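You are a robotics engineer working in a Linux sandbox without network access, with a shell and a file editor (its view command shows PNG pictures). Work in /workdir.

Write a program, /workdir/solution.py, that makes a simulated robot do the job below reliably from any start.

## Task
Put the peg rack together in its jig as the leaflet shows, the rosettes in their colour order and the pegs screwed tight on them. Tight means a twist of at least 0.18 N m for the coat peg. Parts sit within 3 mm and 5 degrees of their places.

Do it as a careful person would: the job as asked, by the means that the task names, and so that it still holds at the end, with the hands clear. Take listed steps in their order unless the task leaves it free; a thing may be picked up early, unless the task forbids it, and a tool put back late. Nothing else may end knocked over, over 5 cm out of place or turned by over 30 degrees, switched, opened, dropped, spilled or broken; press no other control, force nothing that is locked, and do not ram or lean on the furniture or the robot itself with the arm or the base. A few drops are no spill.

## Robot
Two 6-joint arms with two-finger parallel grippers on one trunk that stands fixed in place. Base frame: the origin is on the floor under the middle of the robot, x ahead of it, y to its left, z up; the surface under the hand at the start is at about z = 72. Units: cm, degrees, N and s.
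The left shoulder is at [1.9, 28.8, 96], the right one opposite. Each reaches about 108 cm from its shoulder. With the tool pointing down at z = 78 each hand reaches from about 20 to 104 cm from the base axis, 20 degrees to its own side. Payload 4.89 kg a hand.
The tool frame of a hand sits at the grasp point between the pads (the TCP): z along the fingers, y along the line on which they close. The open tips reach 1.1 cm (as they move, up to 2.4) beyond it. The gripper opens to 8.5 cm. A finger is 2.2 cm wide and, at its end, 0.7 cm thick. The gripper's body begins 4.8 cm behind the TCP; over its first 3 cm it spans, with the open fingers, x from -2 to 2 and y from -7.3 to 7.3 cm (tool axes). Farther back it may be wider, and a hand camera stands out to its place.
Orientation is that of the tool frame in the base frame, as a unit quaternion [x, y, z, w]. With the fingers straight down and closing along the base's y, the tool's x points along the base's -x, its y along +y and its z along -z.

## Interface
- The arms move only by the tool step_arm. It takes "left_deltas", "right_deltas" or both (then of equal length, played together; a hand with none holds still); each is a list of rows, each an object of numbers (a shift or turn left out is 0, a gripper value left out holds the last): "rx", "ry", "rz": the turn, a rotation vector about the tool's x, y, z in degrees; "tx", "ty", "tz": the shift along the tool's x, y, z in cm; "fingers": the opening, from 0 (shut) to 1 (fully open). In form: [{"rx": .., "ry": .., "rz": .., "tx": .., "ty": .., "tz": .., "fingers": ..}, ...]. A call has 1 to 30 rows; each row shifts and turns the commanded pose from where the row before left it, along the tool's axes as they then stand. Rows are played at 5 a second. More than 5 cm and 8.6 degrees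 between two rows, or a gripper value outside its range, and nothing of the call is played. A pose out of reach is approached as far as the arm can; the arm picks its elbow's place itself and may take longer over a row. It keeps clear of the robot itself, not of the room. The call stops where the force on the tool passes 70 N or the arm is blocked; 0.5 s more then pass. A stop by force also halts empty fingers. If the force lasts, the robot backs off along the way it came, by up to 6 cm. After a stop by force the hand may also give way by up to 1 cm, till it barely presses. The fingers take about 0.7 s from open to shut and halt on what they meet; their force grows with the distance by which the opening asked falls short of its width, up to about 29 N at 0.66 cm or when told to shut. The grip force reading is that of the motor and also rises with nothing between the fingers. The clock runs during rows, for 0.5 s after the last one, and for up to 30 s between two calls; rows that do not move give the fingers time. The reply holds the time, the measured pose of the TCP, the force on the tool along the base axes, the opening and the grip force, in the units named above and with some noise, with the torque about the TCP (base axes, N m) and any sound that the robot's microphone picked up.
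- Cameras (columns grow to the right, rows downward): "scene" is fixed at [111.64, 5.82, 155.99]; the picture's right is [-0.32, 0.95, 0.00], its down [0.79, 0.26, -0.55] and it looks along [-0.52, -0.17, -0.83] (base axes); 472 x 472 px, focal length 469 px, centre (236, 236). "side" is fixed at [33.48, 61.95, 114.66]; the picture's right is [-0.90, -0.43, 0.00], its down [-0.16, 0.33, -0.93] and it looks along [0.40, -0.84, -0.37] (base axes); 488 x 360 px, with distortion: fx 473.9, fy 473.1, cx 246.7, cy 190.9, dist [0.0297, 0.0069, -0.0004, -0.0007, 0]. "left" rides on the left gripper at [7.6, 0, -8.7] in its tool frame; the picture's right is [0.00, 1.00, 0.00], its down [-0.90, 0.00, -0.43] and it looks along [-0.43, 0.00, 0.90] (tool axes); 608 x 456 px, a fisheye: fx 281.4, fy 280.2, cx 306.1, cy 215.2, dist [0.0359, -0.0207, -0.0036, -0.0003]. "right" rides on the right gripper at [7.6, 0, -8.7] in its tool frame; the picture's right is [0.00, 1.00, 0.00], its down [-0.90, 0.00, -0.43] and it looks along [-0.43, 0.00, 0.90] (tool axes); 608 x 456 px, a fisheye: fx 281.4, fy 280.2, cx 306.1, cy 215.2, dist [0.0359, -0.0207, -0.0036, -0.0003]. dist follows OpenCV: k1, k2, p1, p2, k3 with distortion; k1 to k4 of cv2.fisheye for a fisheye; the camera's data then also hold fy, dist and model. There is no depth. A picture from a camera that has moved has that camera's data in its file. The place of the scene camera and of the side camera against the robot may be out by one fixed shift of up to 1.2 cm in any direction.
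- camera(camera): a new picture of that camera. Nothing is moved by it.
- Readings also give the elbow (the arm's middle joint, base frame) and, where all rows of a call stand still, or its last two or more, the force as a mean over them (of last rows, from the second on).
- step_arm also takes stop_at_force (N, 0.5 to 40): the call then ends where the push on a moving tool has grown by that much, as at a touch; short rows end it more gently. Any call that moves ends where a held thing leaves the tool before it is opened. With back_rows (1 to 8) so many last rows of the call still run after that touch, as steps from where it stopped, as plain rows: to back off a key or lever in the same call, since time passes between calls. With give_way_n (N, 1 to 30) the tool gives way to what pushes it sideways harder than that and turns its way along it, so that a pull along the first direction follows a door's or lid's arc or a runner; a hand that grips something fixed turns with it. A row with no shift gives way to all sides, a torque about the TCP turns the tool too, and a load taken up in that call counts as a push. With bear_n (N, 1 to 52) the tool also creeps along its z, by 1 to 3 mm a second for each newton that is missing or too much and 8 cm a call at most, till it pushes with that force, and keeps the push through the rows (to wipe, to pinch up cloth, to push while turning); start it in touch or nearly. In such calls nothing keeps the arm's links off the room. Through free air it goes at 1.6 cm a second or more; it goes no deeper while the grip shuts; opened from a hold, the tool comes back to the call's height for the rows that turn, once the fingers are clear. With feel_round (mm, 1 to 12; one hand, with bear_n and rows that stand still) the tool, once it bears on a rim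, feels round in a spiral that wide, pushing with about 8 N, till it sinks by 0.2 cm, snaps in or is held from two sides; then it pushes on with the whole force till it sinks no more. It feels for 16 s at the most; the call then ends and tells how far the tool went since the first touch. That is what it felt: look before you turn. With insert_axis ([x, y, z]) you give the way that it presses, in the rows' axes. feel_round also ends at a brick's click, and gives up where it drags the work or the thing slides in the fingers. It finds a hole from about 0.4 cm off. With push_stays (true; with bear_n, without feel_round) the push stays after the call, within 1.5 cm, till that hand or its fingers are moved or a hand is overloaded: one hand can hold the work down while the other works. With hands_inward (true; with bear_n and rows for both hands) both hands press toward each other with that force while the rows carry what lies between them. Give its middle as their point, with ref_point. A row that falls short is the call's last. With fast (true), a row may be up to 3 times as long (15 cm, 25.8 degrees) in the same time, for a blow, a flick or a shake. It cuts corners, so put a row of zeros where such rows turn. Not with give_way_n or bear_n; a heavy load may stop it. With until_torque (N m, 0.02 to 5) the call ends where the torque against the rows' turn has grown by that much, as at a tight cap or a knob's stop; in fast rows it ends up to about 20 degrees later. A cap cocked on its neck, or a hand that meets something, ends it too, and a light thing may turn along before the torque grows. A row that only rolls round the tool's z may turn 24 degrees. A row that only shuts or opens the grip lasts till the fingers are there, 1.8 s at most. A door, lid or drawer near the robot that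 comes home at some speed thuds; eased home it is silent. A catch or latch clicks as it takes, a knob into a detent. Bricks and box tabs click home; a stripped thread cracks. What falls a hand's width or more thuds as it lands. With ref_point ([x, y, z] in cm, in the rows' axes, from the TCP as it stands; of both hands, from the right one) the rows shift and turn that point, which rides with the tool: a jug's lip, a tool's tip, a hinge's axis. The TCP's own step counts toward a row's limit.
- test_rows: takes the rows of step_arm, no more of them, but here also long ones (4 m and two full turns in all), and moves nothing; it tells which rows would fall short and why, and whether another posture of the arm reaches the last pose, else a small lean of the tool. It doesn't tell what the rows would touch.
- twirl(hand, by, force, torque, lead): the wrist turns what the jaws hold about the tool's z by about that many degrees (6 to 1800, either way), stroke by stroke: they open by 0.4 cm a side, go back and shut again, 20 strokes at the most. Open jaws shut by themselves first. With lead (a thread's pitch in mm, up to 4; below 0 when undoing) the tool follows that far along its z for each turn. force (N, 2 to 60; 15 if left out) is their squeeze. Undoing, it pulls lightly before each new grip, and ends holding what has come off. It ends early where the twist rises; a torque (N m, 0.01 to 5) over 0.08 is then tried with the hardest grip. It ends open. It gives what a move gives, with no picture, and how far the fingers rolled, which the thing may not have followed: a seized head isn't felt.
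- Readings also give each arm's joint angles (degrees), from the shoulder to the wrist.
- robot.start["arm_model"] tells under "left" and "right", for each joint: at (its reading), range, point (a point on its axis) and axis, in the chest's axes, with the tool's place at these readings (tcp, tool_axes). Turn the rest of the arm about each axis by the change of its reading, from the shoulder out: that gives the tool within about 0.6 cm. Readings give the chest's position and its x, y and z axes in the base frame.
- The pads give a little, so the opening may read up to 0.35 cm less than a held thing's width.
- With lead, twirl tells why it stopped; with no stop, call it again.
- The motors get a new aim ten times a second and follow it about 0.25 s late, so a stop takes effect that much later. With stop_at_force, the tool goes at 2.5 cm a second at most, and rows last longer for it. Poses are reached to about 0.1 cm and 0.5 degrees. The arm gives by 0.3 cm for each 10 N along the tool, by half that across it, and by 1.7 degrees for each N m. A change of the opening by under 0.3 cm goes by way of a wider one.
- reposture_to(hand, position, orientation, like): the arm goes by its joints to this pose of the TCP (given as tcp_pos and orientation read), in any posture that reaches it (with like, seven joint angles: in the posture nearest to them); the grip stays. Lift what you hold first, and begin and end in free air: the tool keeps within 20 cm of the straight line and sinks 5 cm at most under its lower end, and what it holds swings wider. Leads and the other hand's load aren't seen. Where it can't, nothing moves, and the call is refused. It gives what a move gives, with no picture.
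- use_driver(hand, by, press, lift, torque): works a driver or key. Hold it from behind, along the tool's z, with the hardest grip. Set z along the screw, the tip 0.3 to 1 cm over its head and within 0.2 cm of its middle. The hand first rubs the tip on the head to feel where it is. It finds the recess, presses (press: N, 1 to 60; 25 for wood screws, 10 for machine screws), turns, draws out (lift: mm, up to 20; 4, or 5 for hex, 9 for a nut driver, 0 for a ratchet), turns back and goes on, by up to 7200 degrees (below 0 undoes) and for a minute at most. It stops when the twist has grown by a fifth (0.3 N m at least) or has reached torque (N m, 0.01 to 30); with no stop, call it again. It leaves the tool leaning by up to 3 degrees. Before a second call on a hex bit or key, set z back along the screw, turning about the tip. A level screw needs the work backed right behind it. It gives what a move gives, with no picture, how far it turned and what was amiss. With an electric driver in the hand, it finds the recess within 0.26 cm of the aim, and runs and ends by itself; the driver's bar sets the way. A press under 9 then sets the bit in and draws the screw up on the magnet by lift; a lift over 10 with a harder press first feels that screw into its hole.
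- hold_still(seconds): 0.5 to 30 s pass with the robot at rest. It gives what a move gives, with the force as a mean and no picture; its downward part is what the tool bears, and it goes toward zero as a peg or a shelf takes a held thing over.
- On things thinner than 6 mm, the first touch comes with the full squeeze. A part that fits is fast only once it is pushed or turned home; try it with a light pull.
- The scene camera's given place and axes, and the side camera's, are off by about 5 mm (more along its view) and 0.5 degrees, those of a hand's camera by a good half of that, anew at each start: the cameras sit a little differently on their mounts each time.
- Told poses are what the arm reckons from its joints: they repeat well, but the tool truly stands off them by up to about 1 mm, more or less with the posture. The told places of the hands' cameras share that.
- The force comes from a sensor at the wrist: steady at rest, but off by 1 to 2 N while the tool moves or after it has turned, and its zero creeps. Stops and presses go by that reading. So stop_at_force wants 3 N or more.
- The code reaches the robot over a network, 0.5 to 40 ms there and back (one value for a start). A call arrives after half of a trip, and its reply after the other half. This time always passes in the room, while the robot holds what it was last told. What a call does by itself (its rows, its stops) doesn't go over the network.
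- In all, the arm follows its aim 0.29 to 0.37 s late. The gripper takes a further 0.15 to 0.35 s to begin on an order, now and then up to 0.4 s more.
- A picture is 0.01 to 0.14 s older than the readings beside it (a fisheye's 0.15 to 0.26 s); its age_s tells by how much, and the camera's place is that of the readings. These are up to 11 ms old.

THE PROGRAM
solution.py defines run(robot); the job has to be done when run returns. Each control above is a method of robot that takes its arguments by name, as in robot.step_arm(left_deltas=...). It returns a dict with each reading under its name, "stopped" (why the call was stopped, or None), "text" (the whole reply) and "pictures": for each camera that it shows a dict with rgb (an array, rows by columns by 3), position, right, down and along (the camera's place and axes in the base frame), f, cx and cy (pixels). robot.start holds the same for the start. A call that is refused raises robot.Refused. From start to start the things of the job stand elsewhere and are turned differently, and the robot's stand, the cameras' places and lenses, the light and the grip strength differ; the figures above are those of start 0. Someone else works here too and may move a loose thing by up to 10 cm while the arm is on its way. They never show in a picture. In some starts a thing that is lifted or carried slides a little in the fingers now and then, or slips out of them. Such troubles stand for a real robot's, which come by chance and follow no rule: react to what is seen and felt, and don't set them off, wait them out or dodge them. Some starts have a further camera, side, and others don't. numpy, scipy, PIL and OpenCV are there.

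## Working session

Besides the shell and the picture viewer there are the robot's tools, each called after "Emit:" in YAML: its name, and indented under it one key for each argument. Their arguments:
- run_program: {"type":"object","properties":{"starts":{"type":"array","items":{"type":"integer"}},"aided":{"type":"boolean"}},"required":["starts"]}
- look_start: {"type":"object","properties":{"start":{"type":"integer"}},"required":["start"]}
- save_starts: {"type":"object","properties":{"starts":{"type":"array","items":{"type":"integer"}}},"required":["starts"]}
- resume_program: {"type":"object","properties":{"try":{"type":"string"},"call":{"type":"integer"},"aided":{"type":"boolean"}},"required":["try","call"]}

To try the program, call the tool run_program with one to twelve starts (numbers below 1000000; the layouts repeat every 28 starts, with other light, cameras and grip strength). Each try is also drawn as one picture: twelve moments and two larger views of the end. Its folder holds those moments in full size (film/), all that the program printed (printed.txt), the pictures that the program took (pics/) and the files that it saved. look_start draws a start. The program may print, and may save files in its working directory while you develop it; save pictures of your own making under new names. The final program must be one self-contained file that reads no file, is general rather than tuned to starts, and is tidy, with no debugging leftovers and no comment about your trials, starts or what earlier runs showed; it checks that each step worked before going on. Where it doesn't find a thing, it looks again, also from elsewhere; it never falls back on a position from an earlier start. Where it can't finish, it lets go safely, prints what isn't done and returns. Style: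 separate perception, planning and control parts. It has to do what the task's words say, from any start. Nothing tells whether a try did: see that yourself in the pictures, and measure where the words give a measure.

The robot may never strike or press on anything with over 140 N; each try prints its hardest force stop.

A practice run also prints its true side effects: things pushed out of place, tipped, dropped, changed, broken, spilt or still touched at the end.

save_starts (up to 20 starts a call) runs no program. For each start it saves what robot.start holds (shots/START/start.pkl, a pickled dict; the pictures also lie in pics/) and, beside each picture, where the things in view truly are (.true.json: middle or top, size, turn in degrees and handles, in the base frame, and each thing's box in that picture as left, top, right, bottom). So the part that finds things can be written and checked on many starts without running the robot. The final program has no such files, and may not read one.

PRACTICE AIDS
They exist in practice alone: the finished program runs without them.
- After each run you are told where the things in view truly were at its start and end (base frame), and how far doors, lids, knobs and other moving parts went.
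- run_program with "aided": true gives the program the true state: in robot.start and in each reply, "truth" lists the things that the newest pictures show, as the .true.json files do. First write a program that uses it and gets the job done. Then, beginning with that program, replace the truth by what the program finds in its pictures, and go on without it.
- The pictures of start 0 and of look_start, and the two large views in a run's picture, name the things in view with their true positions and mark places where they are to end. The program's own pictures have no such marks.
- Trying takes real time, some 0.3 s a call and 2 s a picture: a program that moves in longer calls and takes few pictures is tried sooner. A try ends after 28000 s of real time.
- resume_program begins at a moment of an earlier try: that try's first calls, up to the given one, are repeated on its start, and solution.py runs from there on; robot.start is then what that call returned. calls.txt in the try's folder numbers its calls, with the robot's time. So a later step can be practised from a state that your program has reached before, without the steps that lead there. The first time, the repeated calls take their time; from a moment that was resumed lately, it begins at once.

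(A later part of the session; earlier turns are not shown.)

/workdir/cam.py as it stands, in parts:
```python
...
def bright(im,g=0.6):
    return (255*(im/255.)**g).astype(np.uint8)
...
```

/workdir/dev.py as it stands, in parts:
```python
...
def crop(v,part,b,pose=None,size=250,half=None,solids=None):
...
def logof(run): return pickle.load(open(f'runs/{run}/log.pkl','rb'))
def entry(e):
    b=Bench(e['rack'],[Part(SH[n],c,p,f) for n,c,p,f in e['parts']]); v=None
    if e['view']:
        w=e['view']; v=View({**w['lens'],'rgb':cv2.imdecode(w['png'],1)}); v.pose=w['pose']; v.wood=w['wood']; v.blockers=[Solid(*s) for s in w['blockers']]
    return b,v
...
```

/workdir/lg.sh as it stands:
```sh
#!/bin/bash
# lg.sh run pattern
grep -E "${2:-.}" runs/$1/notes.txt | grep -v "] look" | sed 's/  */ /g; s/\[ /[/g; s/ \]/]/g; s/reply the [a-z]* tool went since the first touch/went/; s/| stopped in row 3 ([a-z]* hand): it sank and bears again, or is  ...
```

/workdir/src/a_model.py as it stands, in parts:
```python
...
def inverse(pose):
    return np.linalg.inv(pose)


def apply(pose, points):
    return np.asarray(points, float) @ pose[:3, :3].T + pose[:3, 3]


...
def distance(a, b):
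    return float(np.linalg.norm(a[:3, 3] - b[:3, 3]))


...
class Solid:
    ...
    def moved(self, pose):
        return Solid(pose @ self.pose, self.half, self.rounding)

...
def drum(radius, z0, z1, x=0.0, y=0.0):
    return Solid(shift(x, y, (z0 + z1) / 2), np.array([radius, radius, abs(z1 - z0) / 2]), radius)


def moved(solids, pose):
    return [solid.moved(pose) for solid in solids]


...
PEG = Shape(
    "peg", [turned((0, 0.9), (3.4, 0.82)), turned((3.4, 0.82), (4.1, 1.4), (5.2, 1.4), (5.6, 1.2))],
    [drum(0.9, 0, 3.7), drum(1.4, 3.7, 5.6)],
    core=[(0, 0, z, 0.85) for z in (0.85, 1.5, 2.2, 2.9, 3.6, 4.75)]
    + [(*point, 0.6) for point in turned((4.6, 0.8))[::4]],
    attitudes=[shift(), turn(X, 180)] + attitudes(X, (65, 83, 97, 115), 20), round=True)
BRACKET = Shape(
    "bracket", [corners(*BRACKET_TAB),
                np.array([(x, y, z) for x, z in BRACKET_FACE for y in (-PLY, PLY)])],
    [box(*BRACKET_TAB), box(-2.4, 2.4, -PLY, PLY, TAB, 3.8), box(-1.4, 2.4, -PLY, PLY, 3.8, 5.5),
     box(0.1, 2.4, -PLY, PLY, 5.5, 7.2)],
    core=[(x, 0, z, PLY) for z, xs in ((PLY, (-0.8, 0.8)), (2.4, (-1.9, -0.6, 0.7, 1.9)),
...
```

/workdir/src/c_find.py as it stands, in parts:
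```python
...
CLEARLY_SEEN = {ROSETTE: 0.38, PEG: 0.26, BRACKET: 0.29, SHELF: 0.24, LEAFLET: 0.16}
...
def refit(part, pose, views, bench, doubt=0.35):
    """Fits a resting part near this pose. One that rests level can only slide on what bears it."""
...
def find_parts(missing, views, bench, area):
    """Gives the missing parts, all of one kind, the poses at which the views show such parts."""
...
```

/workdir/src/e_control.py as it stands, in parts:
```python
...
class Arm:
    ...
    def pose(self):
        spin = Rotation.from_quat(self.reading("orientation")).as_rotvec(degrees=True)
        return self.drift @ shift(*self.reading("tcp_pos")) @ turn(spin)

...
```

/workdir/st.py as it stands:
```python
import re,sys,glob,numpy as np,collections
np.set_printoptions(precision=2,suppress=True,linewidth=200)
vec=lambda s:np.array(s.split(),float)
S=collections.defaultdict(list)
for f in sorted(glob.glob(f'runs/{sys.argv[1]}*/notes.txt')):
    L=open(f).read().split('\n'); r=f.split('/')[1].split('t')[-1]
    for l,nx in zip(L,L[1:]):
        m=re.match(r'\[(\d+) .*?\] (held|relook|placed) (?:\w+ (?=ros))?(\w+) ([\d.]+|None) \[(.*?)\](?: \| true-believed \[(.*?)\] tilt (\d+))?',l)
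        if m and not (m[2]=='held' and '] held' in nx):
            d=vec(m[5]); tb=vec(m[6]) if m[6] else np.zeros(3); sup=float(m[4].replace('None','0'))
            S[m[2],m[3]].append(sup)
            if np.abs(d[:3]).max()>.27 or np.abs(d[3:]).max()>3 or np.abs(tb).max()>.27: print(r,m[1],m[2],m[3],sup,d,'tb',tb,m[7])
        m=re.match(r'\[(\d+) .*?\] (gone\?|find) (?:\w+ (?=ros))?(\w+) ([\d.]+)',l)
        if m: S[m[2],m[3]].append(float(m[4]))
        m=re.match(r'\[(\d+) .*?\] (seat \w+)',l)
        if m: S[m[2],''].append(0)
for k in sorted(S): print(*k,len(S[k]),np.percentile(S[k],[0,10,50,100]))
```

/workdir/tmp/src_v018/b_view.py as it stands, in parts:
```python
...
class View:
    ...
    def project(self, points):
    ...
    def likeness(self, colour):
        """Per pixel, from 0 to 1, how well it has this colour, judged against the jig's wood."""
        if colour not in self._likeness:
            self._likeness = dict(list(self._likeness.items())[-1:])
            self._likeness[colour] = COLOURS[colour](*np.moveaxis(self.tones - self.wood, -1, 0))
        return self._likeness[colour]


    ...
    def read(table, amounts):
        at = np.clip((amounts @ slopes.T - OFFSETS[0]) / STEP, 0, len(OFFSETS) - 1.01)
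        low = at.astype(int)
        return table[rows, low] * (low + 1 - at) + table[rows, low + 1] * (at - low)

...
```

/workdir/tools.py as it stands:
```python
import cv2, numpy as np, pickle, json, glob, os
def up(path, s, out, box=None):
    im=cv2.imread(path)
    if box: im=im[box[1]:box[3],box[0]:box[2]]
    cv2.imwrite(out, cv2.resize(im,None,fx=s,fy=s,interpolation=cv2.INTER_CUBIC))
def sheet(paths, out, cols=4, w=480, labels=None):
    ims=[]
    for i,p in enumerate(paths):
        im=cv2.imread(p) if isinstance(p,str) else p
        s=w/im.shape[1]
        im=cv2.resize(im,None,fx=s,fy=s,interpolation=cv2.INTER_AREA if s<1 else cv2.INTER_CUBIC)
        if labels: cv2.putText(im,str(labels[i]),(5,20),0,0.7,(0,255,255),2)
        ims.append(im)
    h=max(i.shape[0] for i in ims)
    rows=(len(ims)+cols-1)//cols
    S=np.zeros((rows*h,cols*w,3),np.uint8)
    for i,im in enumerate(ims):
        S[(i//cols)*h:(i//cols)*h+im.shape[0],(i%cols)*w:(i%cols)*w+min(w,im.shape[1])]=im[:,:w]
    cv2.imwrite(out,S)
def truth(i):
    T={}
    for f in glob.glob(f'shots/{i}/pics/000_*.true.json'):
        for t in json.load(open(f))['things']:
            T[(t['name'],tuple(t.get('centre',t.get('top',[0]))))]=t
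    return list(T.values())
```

```bash
cd /workdir && ./lg.sh 021_start1006 "shelf|trouble" 200; for s in 0 1 2 3 4 5 7; do ./lg.sh 021_start100$s "find shelf|relook shelf|placed shelf|gone" 150; done; python3 st.py 021
```

```text
[19 p10 38s] find shelf 0.36 [9.82 -0.03 -1.8 0 0. -0.]
[299 p66 618s] ==== transfer shelf 2.09 left True [9.82 2.57 5.8 0 0 90.] [4.2 2.6 6.2 0 0 90.]
[302 p67 627s] relook shelf 0.18 [-0.06 0 0 0. 0 -0.]
[302 p67 627s] trouble the shelf is not where it was
[309 p70 639s] find shelf 0.46 [9.7 -0.06 -1.8 0 0. 0.05]
[309 p70 639s] ==== transfer shelf 2.07 right True [9.7 -2.66 5.8 0 0 -89.95] [4.2 -2.6 6.2 0 0 -90.]
[312 p71 651s] relook shelf 0.34 [-0.01 0 0 0 0 0.]
[315 p71 655s] gripped shelf 0.88 [-0.01 0 0.03 0.08 -0.24 0.06]
[320 p73 660s] held shelf 0.43 [0.02 0.04 -0.11 0.19 0.16 0.18]
[327 p75 671s] placed shelf 0.46 [-0.09 -0.02 0.06 -0.32 0.23 -0.15]
[19 p10 38s] find shelf 0.33 [9.85 -0.04 -1.8 0 0. 0.]
[355 p75 766s] relook shelf 0.22 [-0.04 0 0. 0 0. -0.]
[369 p79 783s] placed shelf 0.43 [-0.08 0.01 0.01 -0.23 0.43 -0.06]
[19 p10 40s] find shelf 0.37 [9.83 -0.02 -1.8 0 0. 0.]
[302 p67 631s] relook shelf 0.36 [-0.02 0 0 0. 0 0.]
[316 p71 648s] placed shelf 0.47 [-0.09 -0.01 0.04 -0.3 0.4 -0.07]
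[19 p10 40s] find shelf 0.38 [9.83 -0.02 -1.8 0 0. 0.]
[281 p63 580s] relook shelf 0.32 [-0.04 0 0 0. 0 0.]
[296 p67 600s] placed shelf 0.53 [-0.09 -0.03 0.03 -0.21 0.24 -0.03]
[19 p10 41s] find shelf 0.39 [9.83 -0.02 -1.8 0 0. 0.]
[280 p63 561s] relook shelf 0.29 [-0.04 0 0 0. 0 0.]
[294 p67 577s] placed shelf 0.51 [-0.06 0.02 0.1 -0.04 0.32 -0.06]
[19 p10 39s] find shelf 0.37 [9.83 -0.04 -1.8 0 0. -0.]
[315 p71 657s] relook shelf 0.28 [-0.05 0 0 0. 0 -0.]
[330 p75 677s] placed shelf 0.56 [-0.17 0.01 0.07 -0.26 1.16 0.04]
[19 p10 38s] find shelf 0.41 [9.84 -0.02 -1.8 0 0. -0.]
[281 p63 577s] relook shelf 0.33 [-0.01 0 0 0. 0 -0.]
[294 p67 592s] placed shelf 0.48 [-0.1 -0.02 -0.03 -0.22 0.31 -0.05]
[19 p10 37s] find shelf 0.37 [9.83 -0.05 -1.8 0 0. -0.]
[302 p69 611s] relook shelf 0.39 [-0.02 0 0. 0 0. -0.]
[317 p73 630s] placed shelf 0.53 [0.02 -0.05 0 -0.16 -0.71 -0.01]
1007 105 held peg 0.25 [-0.33  0.09  0.61 -1.57 -1.95 -0.  ] tb [0. 0. 0.] None
find bracket 24 [0.35 0.39 0.43 0.51]
find peg 32 [0.34 0.36 0.44 0.66]
find rosette 60 [0.22 0.23 0.64 0.72]
find shelf 9 [0.33 0.35 0.37 0.46]
held bracket 24 [0.29 0.29 0.36 0.44]
held peg 38 [0.24 0.28 0.33 0.4 ]
held rosette 35 [0.37 0.39 0.44 0.52]
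held shelf 8 [0.38 0.38 0.4  0.43]
placed bracket 24 [0.41 0.43 0.46 0.5 ]
placed rosette 32 [0.43 0.44 0.49 0.62]
placed shelf 8 [0.43 0.45 0.49 0.56]
relook bracket 24 [0.42 0.43 0.47 0.57]
relook peg 37 [0.31 0.35 0.41 0.65]
relook rosette 35 [0.62 0.65 0.69 0.75]
relook shelf 9 [0.18 0.21 0.32 0.39]
seat borne  35 [0. 0. 0. 0.]
seat felt  13 [0. 0. 0. 0.]
seat touch  96 [0. 0. 0. 0.]
```

View /workdir/runs/021_start1006/film.png

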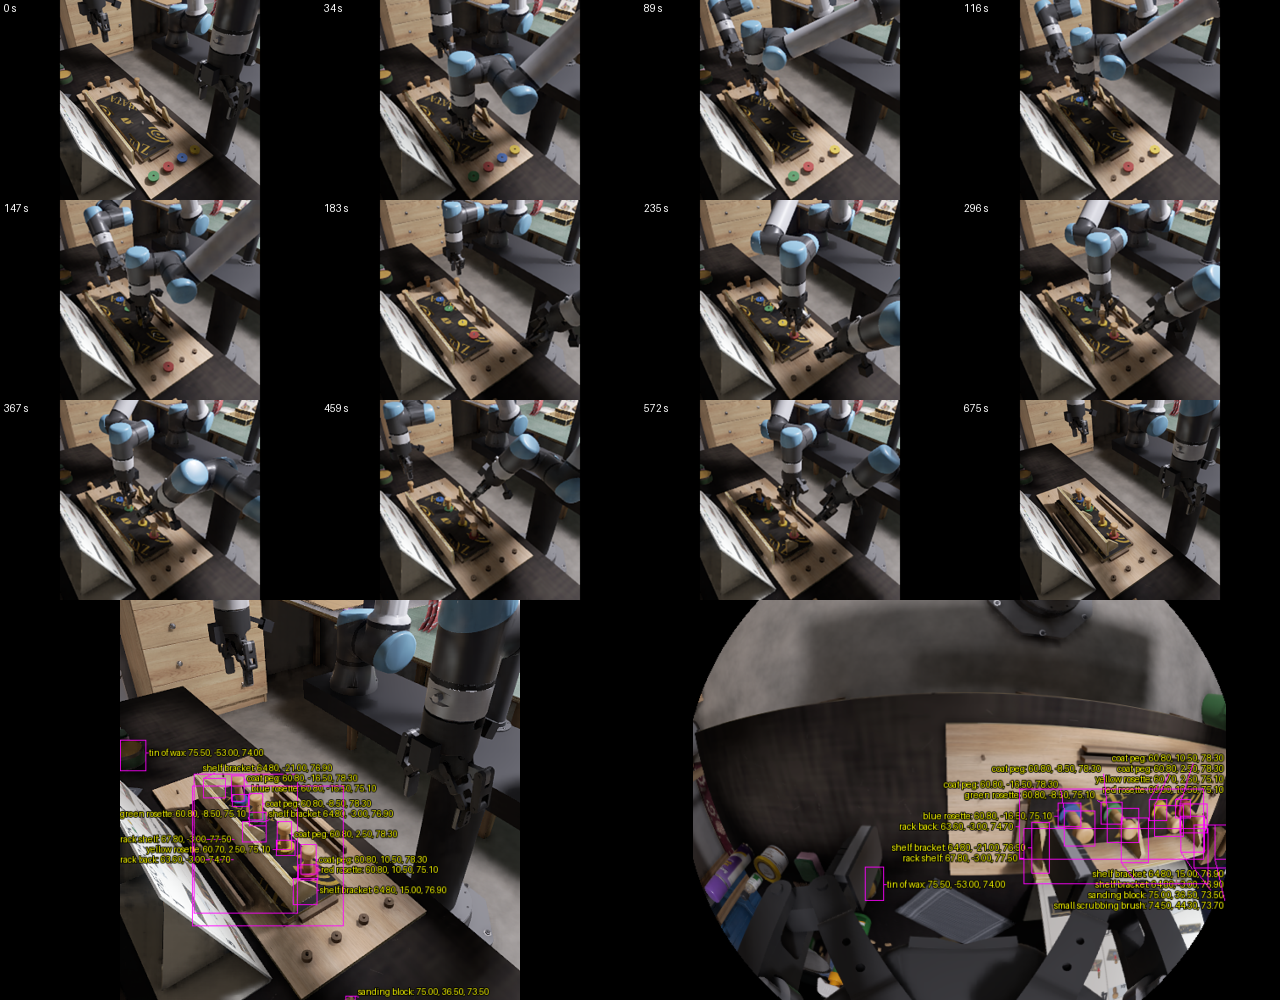

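```bash
cd /workdir; cp -r src tmp/src_v021; for s in 282 297 286 294; do echo == $s; ./lg.sh 020_start$s "DROP bracket" 100; n=$(grep "DROP bracket" runs/020_start$s/notes.txt | head -1 | sed 's/\[\([0-9]*\).*/\1/'); awk -v n=$n '{x=substr($1,2)+0; if (x>=n && x<n+25) print}' runs/020_start$s/notes.txt | sed 's/  */ /g' | cut -c1-130 | head -16; done
```

```text
== 282
[285 p61 594s] DROP bracket 3 26
[285 p61 594s] DROP bracket 3 26
[286 p61 600s] trouble the bracket slipped out of the fingers
[291 p62 607s] look left 0.7 [ 0.04 -0.01 -0. ]
[293 p63 609s] look left 0.56 [ 0.08 -0.06 -0.01]
[295 p64 611s] look left 0.6 [ 0.08 -0.06 -0.04]
[297 p65 617s] look left 0.65 [ 0.07 -0.03 0.01]
[298 p66 617s] look right 0.63 [-0.04 -0.02 0. ]
[300 p67 620s] look left 0.59 [ 0. -0.06 0.01]
[301 p68 620s] look right 0.6 [-0.01 0.03 -0. ]
[303 p69 622s] look left 0.64 [-0. -0.01 0.04]
[304 p70 622s] look right 0.6 [ 0.05 -0. 0.02]
[306 p71 625s] look left 0.59 [ 0.01 -0.03 0.02]
[307 p72 625s] look right 0.62 [-0.02 -0. -0.04]
[309 p73 627s] look left 0.56 [ 0.07 -0.05 -0.01]
== 297
[335 p86 671s] DROP bracket 4 26
[335 p86 671s] DROP bracket 4 26
[336 p86 677s] reply heard: thud
[336 p86 677s] trouble the bracket slipped out of the fingers
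[341 p87 682s] look right 0.56 [ 0.06 -0.04 -0.06]
[343 p88 684s] look right 0.53 [ 0.03 -0.09 -0.13]
[345 p89 686s] look right 0.53 [ 0.09 -0.04 -0.02]
[347 p90 692s] look left 0.58 [-0.11 0.02 0.11]
[348 p91 692s] look right 0.61 [ 0.04 -0.11 0.03]
[350 p92 694s] look left 0.58 [-0.08 0.02 0.05]
[351 p93 694s] look right 0.58 [ 0.07 -0.01 0. ]
[353 p94 697s] look left 0.59 [-0.06 -0.01 0.05]
[354 p95 697s] look right 0.59 [ 0.08 -0.06 0.01]
[356 p96 699s] look left 0.57 [-0.09 0.01 0.07]
[357 p97 699s] look right 0.59 [ 0.04 -0.04 -0.07]
[359 p98 702s] look left 0.56 [-0.03 0. 0.06]
== 286
[347 p79 818s] DROP bracket 15 25
[347 p79 818s] DROP bracket 15 25
[348 p79 824s] trouble the bracket slipped out of the fingers
[353 p80 830s] look left 0.6 [-0.05 -0.03 0.12]
[355 p81 832s] look left 0.55 [-0.06 -0.01 0.01]
[357 p82 834s] look left 0.54 [-0.06 -0.01 0.08]
[357 p82 834s] find bracket 0.27 [-10.87 18.08 1.8 ] 0.0
[357 p82 834s] find bracket 0.27 [-9.99 18.1 1.8 ] 0.0
[357 p82 834s] find bracket 0.23 [-9.85 18.11 1.8 ] 0.0
[359 p83 839s] look left 0.6 [-0.08 -0.05 0.06]
[360 p84 839s] look right 0.63 [-0.07 -0.06 -0.01]
[362 p85 842s] look left 0.57 [-0.05 -0. 0.05]
[363 p86 842s] look right 0.6 [-0.07 -0.03 -0.01]
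[365 p87 844s] look left 0.56 [-0.05 0.02 0.03]
[366 p88 844s] look right 0.63 [ 0. -0.02 0.02]
[368 p89 847s] look left 0.57 [-0.06 -0.04 0.08]
[369 p90 847s] look right 0.58 [-0.04 -0.02 -0.02]
== 294
[414 p94 829s] DROP bracket 10 25
[414 p94 829s] DROP bracket 10 25
[415 p94 835s] reply heard: thud
[415 p94 835s] trouble the bracket slipped out of the fingers
[420 p95 840s] look left 0.62 [ 0.01 -0.05 0.1 ]
[422 p96 842s] look left 0.62 [ 0.01 -0.03 0.05]
[424 p97 844s] look left 0.62 [ 0.01 -0.07 0.09]
[424 p97 844s] find bracket 0.49 [-2.27 15.94 3.6 ] 0.0
[424 p97 844s] ==== transfer bracket 3.17 left True [-12.02 -1.08 4.56 11.8 11.76 -89.62] [ 2.36 18. 4.96 0. 15. 0. ]
[427 p98 853s] look left 0.55 [-0.02 -0. 0.04]
[427 p98 853s] relook bracket 0.6 [ 0.02 0.04 -0. -0. 0. 0.13] | true-believed [ 0.02 -0.02 -0. ] tilt 0
[430 p98 858s] gripped bracket 0.93 [ 0.01 -0.01 -0.07 -0.24 -0.46 0. ]
[434 p99 867s] look left 0.61 [ 0.03 -0.07 0.04]
[435 p100 867s] look right 0.63 [0.07 0. 0.06]
[435 p100 867s] held bracket 0.3 [ 0. 0.02 -0.03 -0.08 0.2 0.57] | true-believed [-0.01 0.1 -0.04] tilt 1
[435 p100 867s] held bracket 0.33 [-0.02 0.03 -0.07 -0.14 0.91 0.56] | true-believed [-0.01 0.1 -0.04] tilt 1
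[437 p100 869s] seat touch True 1.33
```

```bash
cd /workdir && cat > tmp/v1.py <<'E'
exec(open('dev.py').read())
ims=[]
for run,ns in (('020_start282',(291,293,295)),('020_start297',(341,343,345)),('020_start286',(353,355,357)),('020_start294',(420,422,424))):
    L=logof(run)
    for e in L:
        if e['n'] in ns and e['view']:
            b,v=entry(e)
            T=[t for t in e['truth'] if 'bracket' in t['name']]
            T=[t for t in T if min([np.linalg.norm(t['centre']-p.middle) for p in b.parts if p.pose is not None and p.shape is BRACKET])>1.5]
            if not T: continue
            t=T[0]; print(run,e['n'],apply(inverse(b.rack),t['centre']),{k:t[k] for k in t if k not in('centre','name','box')})
            c=v.project(np.array(t['centre'])); h=90; s=400/2/h
            ims.append(cv2.warpAffine(bright(v.rgb,.8),np.array([[s,0,200-s*c[0]],[0,s,150-s*c[1]]]),(400,300),flags=cv2.INTER_CUBIC)[...,::-1].copy())
sheet(ims,'tmp/o.png',3,400)
E
python3 tmp/v1.py | cut -c1-250
```

```text
020_start282 291 [ -9.72 -14.22  -0.26] {'size': [4.8, 0.9, 7.2], 'yaw': -20.0, 'tilt': 90, 'foot_top_z': [72.9, 75.8]}
020_start282 293 [ -9.72 -14.22  -0.26] {'size': [4.8, 0.9, 7.2], 'yaw': -20.0, 'tilt': 90, 'foot_top_z': [72.9, 75.8]}
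020_start282 295 [ -9.72 -14.22  -0.26] {'size': [4.8, 0.9, 7.2], 'yaw': -20.0, 'tilt': 90, 'foot_top_z': [72.9, 75.8]}
020_start297 341 [ -7.1  -18.09  -0.11] {'size': [4.8, 0.9, 7.2], 'yaw': 179.0, 'tilt': 90, 'foot_top_z': [72.9, 76.2]}
020_start297 343 [ -7.1  -18.09  -0.11] {'size': [4.8, 0.9, 7.2], 'yaw': 179.0, 'tilt': 90, 'foot_top_z': [72.9, 76.2]}
020_start297 345 [ -7.1  -18.09  -0.11] {'size': [4.8, 0.9, 7.2], 'yaw': 179.0, 'tilt': 90, 'foot_top_z': [72.9, 76.2]}
020_start286 353 [-12.16  18.13   0.61] {'size': [4.8, 0.9, 7.2], 'yaw': 0.0, 'tilt': 90, 'foot_top_z': [72.9, 77.7]}
020_start286 355 [-12.16  18.13   0.61] {'size': [4.8, 0.9, 7.2], 'yaw': 0.0, 'tilt': 90, 'foot_top_z': [72.9, 77.7]}
020_start286 357 [-12.16  18.13   0.61] {'size': [4.8, 0.9, 7.2], 'yaw': 0.0, 'tilt': 90, 'foot_top_z': [72.9, 77.7]}
020_start294 420 [-2.3 15.9  3.6] {'size': [4.8, 0.9, 7.2], 'yaw': -24.0, 'tilt': 0, 'foot_top_z': [74.7, 81.9]}
020_start294 422 [-2.3 15.9  3.6] {'size': [4.8, 0.9, 7.2], 'yaw': -24.0, 'tilt': 0, 'foot_top_z': [74.7, 81.9]}
020_start294 424 [-2.3 15.9  3.6] {'size': [4.8, 0.9, 7.2], 'yaw': -24.0, 'tilt': 0, 'foot_top_z': [74.7, 81.9]}
```

View /workdir/tmp/o.png

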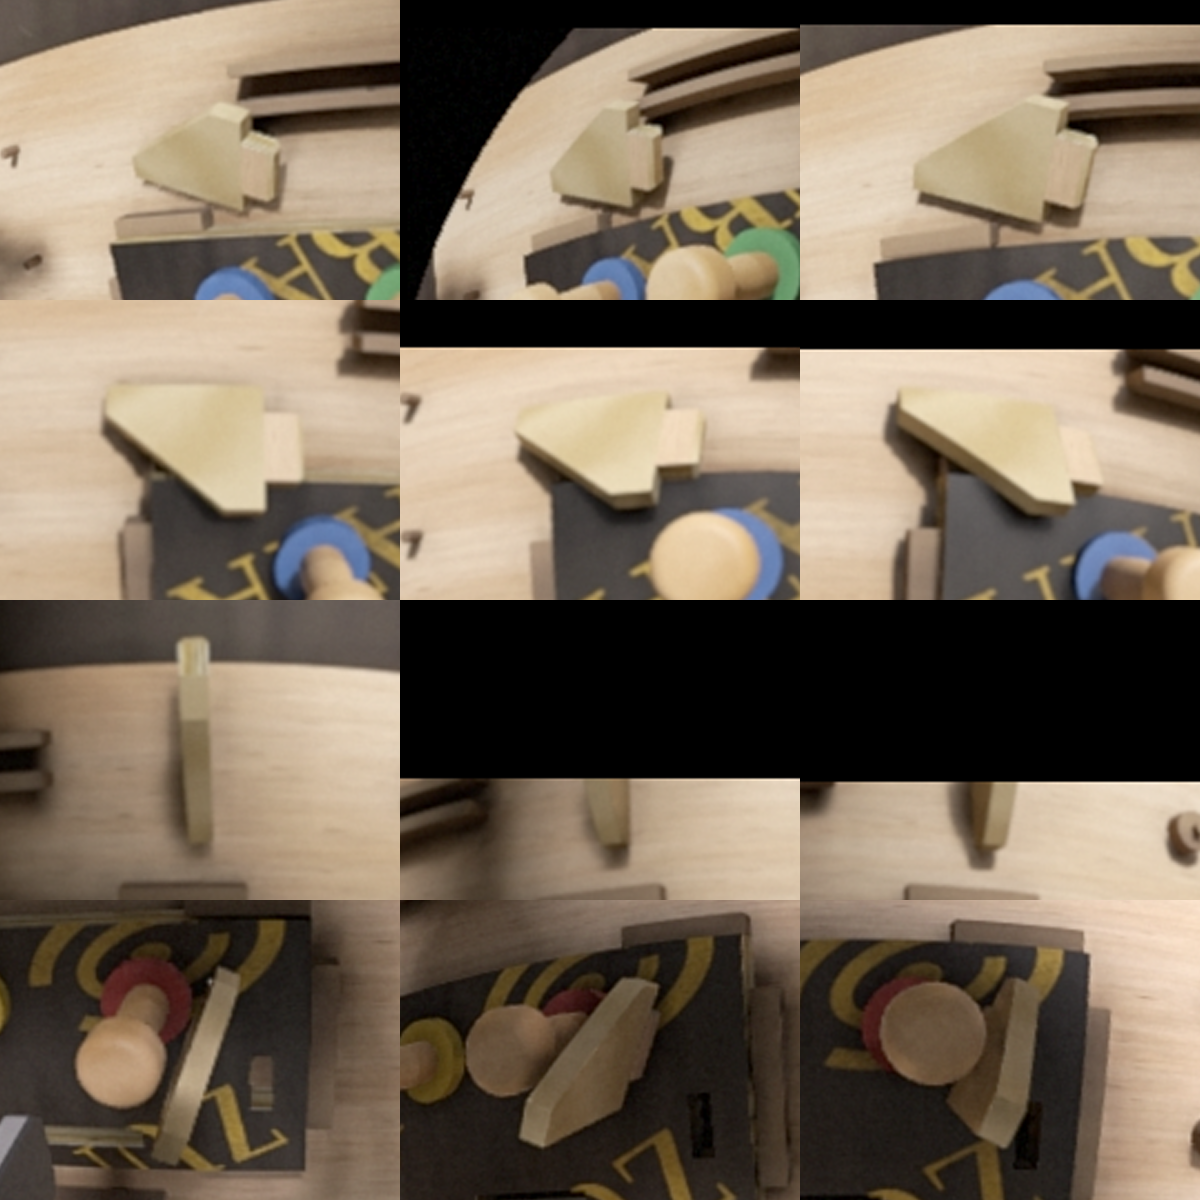

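```bash
cd /workdir && for s in 284 286 294; do echo == $s; ./lg.sh 020_start$s "DROP|trouble|find peg|transfer peg|set down" 150 | awk '!s[$4 $5 $6 $7 $8]++' | head -24; done
```

```text
== 284
[19 p10 40s] find peg 0.65 [10.21 -36.56 0.1] 0.0
[19 p10 40s] find peg 0.41 [-3.8 -23.16 1.] 0.0
[19 p10 40s] find peg 0.4 [5.79 -26.76 1.] 0.0
[19 p10 40s] find peg 0.39 [-15.11 -22.65 1.] 0.0
[29 p12 83s] DROP blue rosette 7 22
[30 p12 88s] trouble the blue rosette slipped out of the fingers
[126 p45 224s] ==== transfer peg 1.37 left True [-15.11 -22.65 3.85 0 0 -0.77] [-2.8 13.5 6.45 0 0 -0.]
[133 p46 239s] DROP peg 5 24
[134 p46 244s] trouble the peg slipped out of the fingers
[156 p59 268s] find peg 0.26 [-8.38 -9.82 0.12] 65.2
[156 p59 268s] find peg 0.24 [-8.37 -9.82 0.13] 66.74
[171 p69 289s] find peg 0.25 [-8.37 -9.78 0.16] 64.94
[171 p69 289s] find peg 0.25 [-8.38 -9.78 0.14] 65.02
[171 p69 289s] find peg 0.24 [-8.36 -9.78 0.17] 66.69
[171 p69 289s] ==== transfer peg 3.09 right True [-3.8 -23.16 3.85 0 0 0.54] [-2.8 13.5 6.45 0 0 -0.]
[223 p75 411s] ==== transfer peg 0.9 right True [5.79 -26.76 3.85 0 0 0.19] [-2.8 5.5 6.45 0 0 -0.]
[268 p79 514s] ==== transfer peg 0.71 right True [10.21 -36.56 2.95 0 0. -0.35] [-2.8 -5.5 6.45 0 0 -0.]
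[331 p93 640s] find peg 0.23 [-8.66 -8.95 -0.65] 82.8
[331 p93 640s] find peg 0.23 [-8.67 -8.96 -0.65] 82.57
[346 p103 663s] find peg 0.26 [-8.7 -8.96 -0.62] 82.23
[346 p103 663s] find peg 0.25 [-8.69 -8.96 -0.62] 83.06
[346 p103 663s] find peg 0.23 [-8.69 -8.96 -0.6] 76.14
[361 p113 681s] find peg 0.24 [-8.67 -8.96 -0.64] 82.21
[361 p113 681s] find peg 0.23 [-8.67 -8.95 -0.64] 82.23
== 286
[19 p10 39s] find peg 0.5 [8.37 -30.95 1.] 0.0
[19 p10 39s] find peg 0.49 [-15.77 -32.74 0.1] 0.0
[19 p10 39s] find peg 0.43 [-15.26 -20.64 1.] 0.0
[19 p10 39s] find peg 0.42 [-8.45 -26.45 1.] 0.0
[29 p12 83s] DROP blue rosette 9 22
[30 p12 88s] trouble the blue rosette slipped out of the fingers
[113 p35 207s] ==== transfer peg 1.14 right True [-15.26 -20.64 3.85 0 0 0.56] [-2.8 13.5 6.45 0 0 0.]
[120 p36 221s] DROP peg 5 24
[121 p36 226s] trouble the peg slipped out of the fingers
[145 p49 254s] find peg 0.36 [-10.82 -18.41 -0.59] 83.61
[145 p49 254s] ==== transfer peg 1.22 right True [-8.45 -26.45 3.85 0 0 -0.02] [-2.8 13.5 6.45 0 0 0.]
[193 p53 371s] ==== transfer peg 1.02 right True [8.37 -30.95 3.85 0 0 0.13] [-2.8 5.5 6.45 0 0 0.]
[229 p57 459s] ==== transfer peg 0.63 right True [-15.77 -32.74 2.95 0 0 -1.05] [-2.8 -5.5 6.45 0 0 0.]
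[265 p61 544s] trouble there is no way to take hold of a peg
[272 p64 584s] find peg 0.35 [-10.9 -18.41 -0.51] 82.03
[279 p67 621s] find peg 0.36 [-10.87 -18.4 -0.53] 82.78
[286 p70 658s] find peg 0.36 [-10.88 -18.4 -0.5] 79.93
[286 p70 658s] ==== transfer peg 9.64 right False [-10.37 -20.15 1.62 -0.07 0.05 106.16] [-13.43 -22.5 1.46 0 -3. -0.]
[294 p71 704s] trouble the left hand finds no place to look from
[307 p74 727s] find peg 0.41 [-7.93 -24.03 1.] 0.0
[307 p74 727s] ==== transfer peg 0.02 right True [-7.93 -24.03 3.85 0 0 -0.44] [-2.8 -13.5 6.45 0 0 0.]
[347 p79 818s] DROP bracket 15 25
[348 p79 824s] trouble the bracket slipped out of the fingers
== 294
[19 p10 40s] find peg 0.59 [8.52 -35.79 0.1] 0.0
[19 p10 40s] find peg 0.45 [8.91 -27.16 1.] 0.0
[19 p10 40s] find peg 0.42 [-1.1 -28.54 1.] 0.0
[34 p20 79s] find peg 0.35 [-15.24 -7.27 1.] 0.0
[62 p27 128s] DROP green rosette 1 20
[63 p27 132s] trouble the green rosette slipped out of the fingers
[141 p55 236s] ==== transfer peg 1.63 left True [-1.1 -28.54 3.85 0 0 0.22] [-2.8 13.5 6.45 0 0 0.]
[148 p56 251s] trouble the peg slipped out of the fingers
[157 p59 263s] find peg 0.4 [-0.95 -28.09 1.] 0.0
[157 p59 263s] ==== transfer peg 1.54 left True [-0.95 -28.09 3.85 0 0 -0.27] [-2.8 13.5 6.45 0 0 0.]
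[208 p63 386s] ==== transfer peg 0.94 right True [8.91 -27.16 3.85 0 0 -1.28] [-2.8 5.5 6.45 0 0 0.]
[215 p64 400s] DROP peg 5 18
[238 p77 430s] find peg 0.34 [3.31 -12. 2.8] 0.0
[238 p77 430s] ==== transfer peg 0.55 right True [3.31 -12. 5.65 0 0 2.06] [-2.8 5.5 6.45 0 0 0.]
[289 p81 550s] ==== transfer peg 0.67 right True [8.52 -35.79 2.95 0 0 0.37] [-2.8 -5.5 6.45 0 0 0.]
[340 p85 666s] ==== transfer peg 2.33 right True [-15.24 -7.27 3.85 0 0 -1.13] [-2.8 -13.5 6.45 0 0 0.]
[356 p89 692s] find peg 0.31 [-15.18 -7.44 1.] 0.0
[356 p89 692s] ==== transfer peg 3.55 right True [-15.18 -7.44 3.85 0 0 -18.71] [-2.8 -13.5 6.45 0 0 0.]
[414 p94 829s] DROP bracket 10 25
[415 p94 835s] trouble the bracket slipped out of the fingers
[457 p107 902s] trouble there is no way to take hold of a bracket
```

```bash
cd /workdir && grep -l "slipped out" runs/01*/notes.txt runs/021*/notes.txt | grep -v 019; for r in $(grep -l "slipped out" runs/01*/notes.txt | grep -v 019) runs/020_start294/notes.txt; do echo == $r; grep -v "] look" $r | grep -B3 -A2 "peg slipped out" | sed 's/  */ /g' | cut -c1-160; done | head -60
```

```text
runs/015_start104/notes.txt
runs/018_start202/notes.txt
== runs/015_start104/notes.txt
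[183 p48 378s] relook peg 0.35 [ 0.13 0.09 0. 0. -0. 0. ] | true-believed [0.1 0.05 0. ] tilt 0
[186 p48 384s] gripped peg 2.76 [-0.03 -0.01 0.01 -0.34 -0. -0.26]
[188 p48 389s] reply stopped in row 9 (right hand): the held thing left the tool
[188 p48 389s] trouble the peg slipped out of the fingers
[197 p51 400s] find peg 0.35 [ -6.93 -11.42 0.42] 55.91
[197 p51 400s] ==== transfer peg 0.92 right True [ 6.87 -27.05 3.85 -0. -0. -1.44] [-2.8 5.5 6.45 0. -0. 0. ]
== runs/018_start202/notes.txt
[127 p35 257s] ==== transfer peg 0.88 right True [ -8.48 -26.5 3.85 -0. -0. -0.32] [-2.8 5.5 6.45 0. -0. 0. ]
[130 p36 262s] relook peg 0.44 [ 0.07 0.05 0. -0. -0. 0. ] | true-believed [0.04 0.01 0. ] tilt 0
[133 p36 267s] gripped peg 2.76 [-0.02 0.02 0.01 -0.11 0.34 0.06]
[134 p36 268s] trouble the peg slipped out of the fingers
[158 p49 295s] find peg 0.56 [ -9.99 -44.47 -1.48] 83.07
[158 p49 295s] ==== transfer peg 1.02 right True [ 8.33 -31.02 3.85 -0. 0. -0.19] [-2.8 5.5 6.45 0. -0. 0. ]
== runs/020_start294/notes.txt
[141 p55 236s] ==== transfer peg 1.63 left True [ -1.1 -28.54 3.85 -0. -0. 0.22] [-2.8 13.5 6.45 -0. -0. 0. ]
[144 p56 244s] relook peg 0.42 [ 0.08 -0.02 -0. 0. 0. 0. ] | true-believed [ 0.07 -0.06 0. ] tilt 0
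[147 p56 250s] gripped peg 2.73 [-0.02 0.04 0. -0.34 0.46 -0.1 ]
[148 p56 251s] trouble the peg slipped out of the fingers
[157 p59 263s] find peg 0.4 [ -0.95 -28.09 1. ] 0.0
[157 p59 263s] ==== transfer peg 1.54 left True [ -0.95 -28.09 3.85 -0. -0. -0.27] [-2.8 13.5 6.45 -0. -0. 0. ]
--
[211 p64 394s] relook peg 0.41 [ 0.11 -0.04 -0. -0. 0. -0. ] | true-believed [ 0.07 -0.05 0. ] tilt 0
[214 p64 399s] gripped peg 2.75 [-0.06 -0.02 -0.04 0.23 -0.35 -0.32]
[215 p64 400s] DROP peg 5 18
[216 p64 404s] trouble the peg slipped out of the fingers
[238 p77 430s] find peg 0.34 [ 3.31 -12. 2.8 ] 0.0
[238 p77 430s] ==== transfer peg 0.55 right True [ 3.31 -12. 5.65 -0. -0. 2.06] [-2.8 5.5 6.45 -0. -0. 0. ]
--
[340 p85 666s] ==== transfer peg 2.33 right True [-15.24 -7.27 3.85 -0. 0. -1.13] [ -2.8 -13.5 6.45 -0. -0. 0. ]
[343 p86 673s] relook peg 0.36 [ 0.16 -0.03 0. -0. 0. 0. ] | true-believed [ 0.13 -0.12 0. ] tilt 0
[346 p86 678s] gripped peg 2.75 [-0.01 -0.04 -0.04 -0.11 0.46 -0.12]
[347 p86 679s] trouble the peg slipped out of the fingers
[356 p89 692s] gone? bracket 0.19 [-11.97 9. 1.8 ]
[356 p89 692s] find peg 0.31 [-15.18 -7.44 1. ] 0.0
```

```bash
cd /workdir && cat > tmp/v2.py <<'E'
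exec(open('dev.py').read())
ims=[]
L=logof('020_start284')
for e in L:
    if (134<e['n']<=171 or 320<e['n']<347) and e['view']:
        b,v=entry(e)
        T=[t for t in e['truth'] if 'peg' in t['name'] and np.linalg.norm(apply(inverse(b.rack),t['centre'])-(-8.5,-9.5,0))<3]
        if not T: continue
        t=T[0]; d=np.linalg.norm(v.pose[:3,3]-t['centre'])
        if d>36: continue
        print(e['n'],apply(inverse(b.rack),t['centre']),t['tilt'],round(d),end=' | ')
        c=v.project(np.array(t['centre'])); h=55; s=300/2/h
        ims.append(cv2.warpAffine(bright(v.rgb,.8),np.array([[s,0,150-s*c[0]],[0,s,120-s*c[1]]]),(300,240),flags=cv2.INTER_CUBIC)[...,::-1].copy())
sheet(ims[:16],'tmp/o.png',4,300)
E
python3 tmp/v2.py; echo; awk '{x=substr($1,2)+0; if (x>=286 && x<300) print}' runs/020_start286/notes.txt | sed 's/  */ /g' | cut -c1-150
```

```text
137 [-8.34 -9.86  0.02] 66 34 | 141 [-8.34 -9.86  0.02] 66 28 | 143 [-8.34 -9.86  0.02] 66 36 | 144 [-8.34 -9.86  0.02] 66 28 | 147 [-8.34 -9.86  0.02] 66 32 | 153 [-8.34 -9.86  0.02] 66 35 | 155 [-8.34 -9.86  0.02] 66 34 | 156 [-8.34 -9.86  0.02] 66 25 | 159 [-8.34 -9.86  0.02] 66 34 | 161 [-8.34 -9.86  0.02] 66 35 | 162 [-8.34 -9.86  0.02] 66 25 | 165 [-8.34 -9.86  0.02] 66 33 | 168 [-8.34 -9.86  0.02] 66 30 | 171 [-8.34 -9.86  0.02] 66 29 | 322 [-8.64 -8.96 -0.68] 83 33 | 330 [-8.64 -8.96 -0.68] 83 34 | 331 [-8.64 -8.96 -0.68] 83 26 | 334 [-8.64 -8.96 -0.68] 83 35 | 336 [-8.64 -8.96 -0.68] 83 35 | 337 [-8.64 -8.96 -0.68] 83 26 | 340 [-8.64 -8.96 -0.68] 83 34 | 343 [-8.64 -8.96 -0.68] 83 31 | 346 [-8.64 -8.96 -0.68] 83 30 | 
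[286 p70 658s] look right 0.64 [-0.01 0.01 0.01]
[286 p70 658s] find peg 0.36 [-10.88 -18.4 -0.5 ] 79.93
[286 p70 658s] ==== transfer peg 9.64 right False [-10.37 -20.15 1.62 -0.07 0.05 106.16] [-13.43 -22.5 1.46 0. -3. -0. ]
[289 p71 693s] look right 0.61 [ 0.01 -0.03 0.01]
[289 p71 693s] relook peg 0.43 [0.01 0.04 0.03 2.9 1.11 0.19] | true-believed [ 0.04 -0.08 -0.1 ] tilt 82
[292 p71 699s] gripped peg 2.75 [ 0.02 -0.04 0.04 -0.16 0.28 -0.11]
[294 p71 704s] trouble the left hand finds no place to look from
```

View /workdir/tmp/o.png

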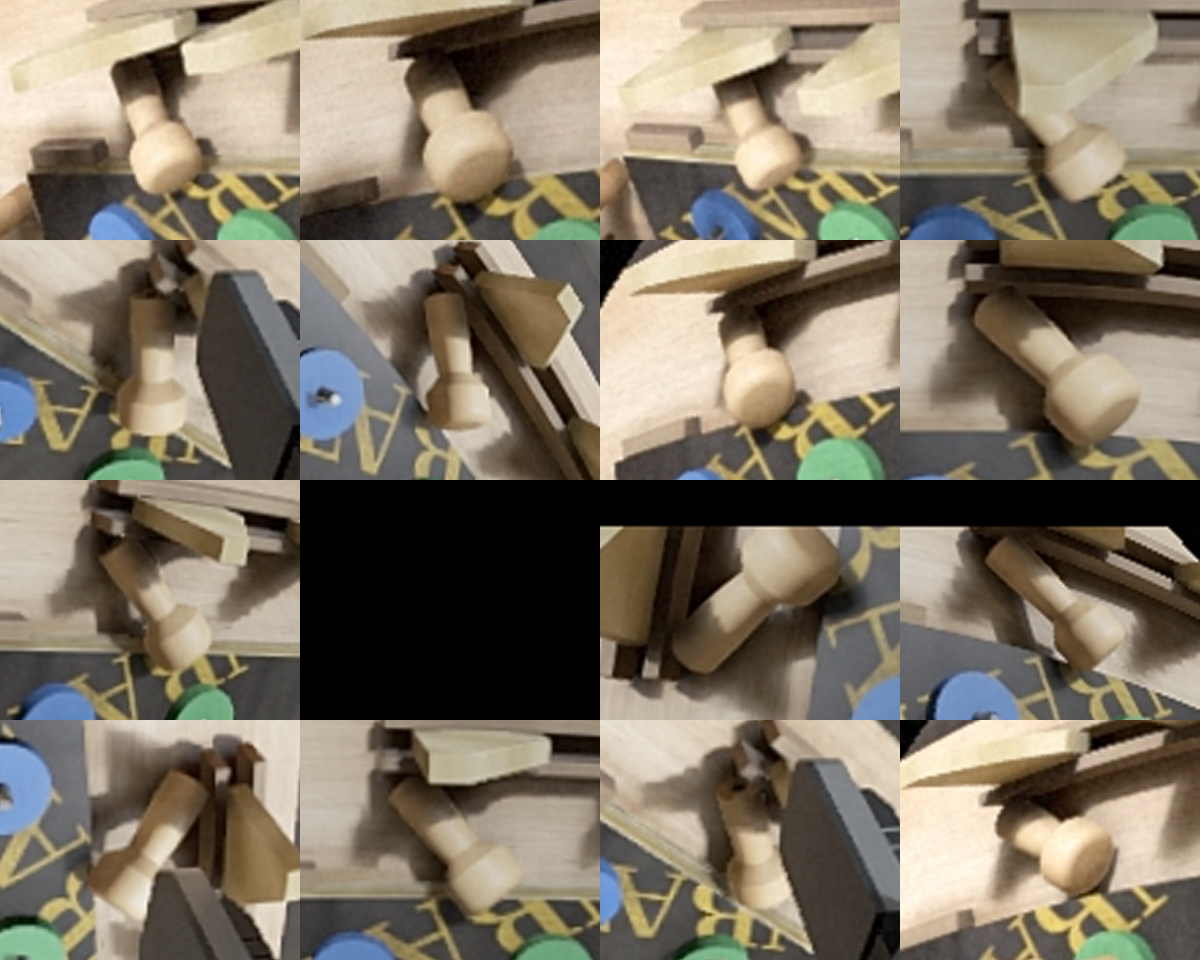

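```bash
cd /workdir && cat fp.py; cat > tmp/v3.py <<'E'
exec(open('dev.py').read())
L=logof('020_start284')
E=[entry(e) for e in L if 140<e['n']<=171 and e['view']]
b=E[-1][0]; V=[v for _,v in E]
peg=[p for p in b.parts if p.pose is None][0]
CLEARLY_SEEN[PEG]=.2
find_parts([peg],V,b,drum(6,-5,10,-8,-9).moved(b.rack))
ims=[]
for v in sorted(V,key=lambda v:distance(v.pose,peg.pose))[:10]:
    p,s=refit(peg,peg.pose,[v],b,.1); print(round(distance(v.pose,peg.pose)),s and round(s,2),end=' | ')
    c=crop(v,peg,b,p,240)
    if c is not None:
        ims.append(c); rgb=v.rgb; v.rgb=np.uint8(np.dstack([v.likeness('peg')]*3)*255); v.edges; ims.append(crop(v,peg,b,p,240)); v.rgb=rgb
sheet(ims[:18],'tmp/o.png',6,240)
E
python3 tmp/v3.py
```

```text
import pickle,sys,re,numpy as np,glob,collections
S=collections.defaultdict(list)
for run in sorted(sum([glob.glob(f'runs/{a}*') for a in sys.argv[1:]],[])):
    try: N=open(f'{run}/notes.txt').read().split('\n')
    except Exception: continue
    cnt=collections.Counter()
    for l in N:
        m=re.match(r'\[19 .*?\] find (\w+ )?(\w+) ([\d.]+) (\[.*\])',l)
        if m and m[2]!='shelf':
            cnt[m[1],m[2]]+=1
            true=cnt[m[1],m[2]]<={'peg':4,'bracket':3,'rosette':1}[m[2]]
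            S[m[2],true].append((float(m[3]),run[14:],re.sub(' +',' ',m[4])))
for k,v in S.items(): print(k,len(v),sorted(v,reverse=not k[1])[:5])
find peg 0.28 [-8.37 -9.79  0.08] 65.3
27 0.35 | 27 0.34 | 28 0.32 | 30 0.23 | 30 0.28 | 31 0.29 | 31 0.23 | 33 0.2 | 34 0.29 | 36 0.22 | 
```

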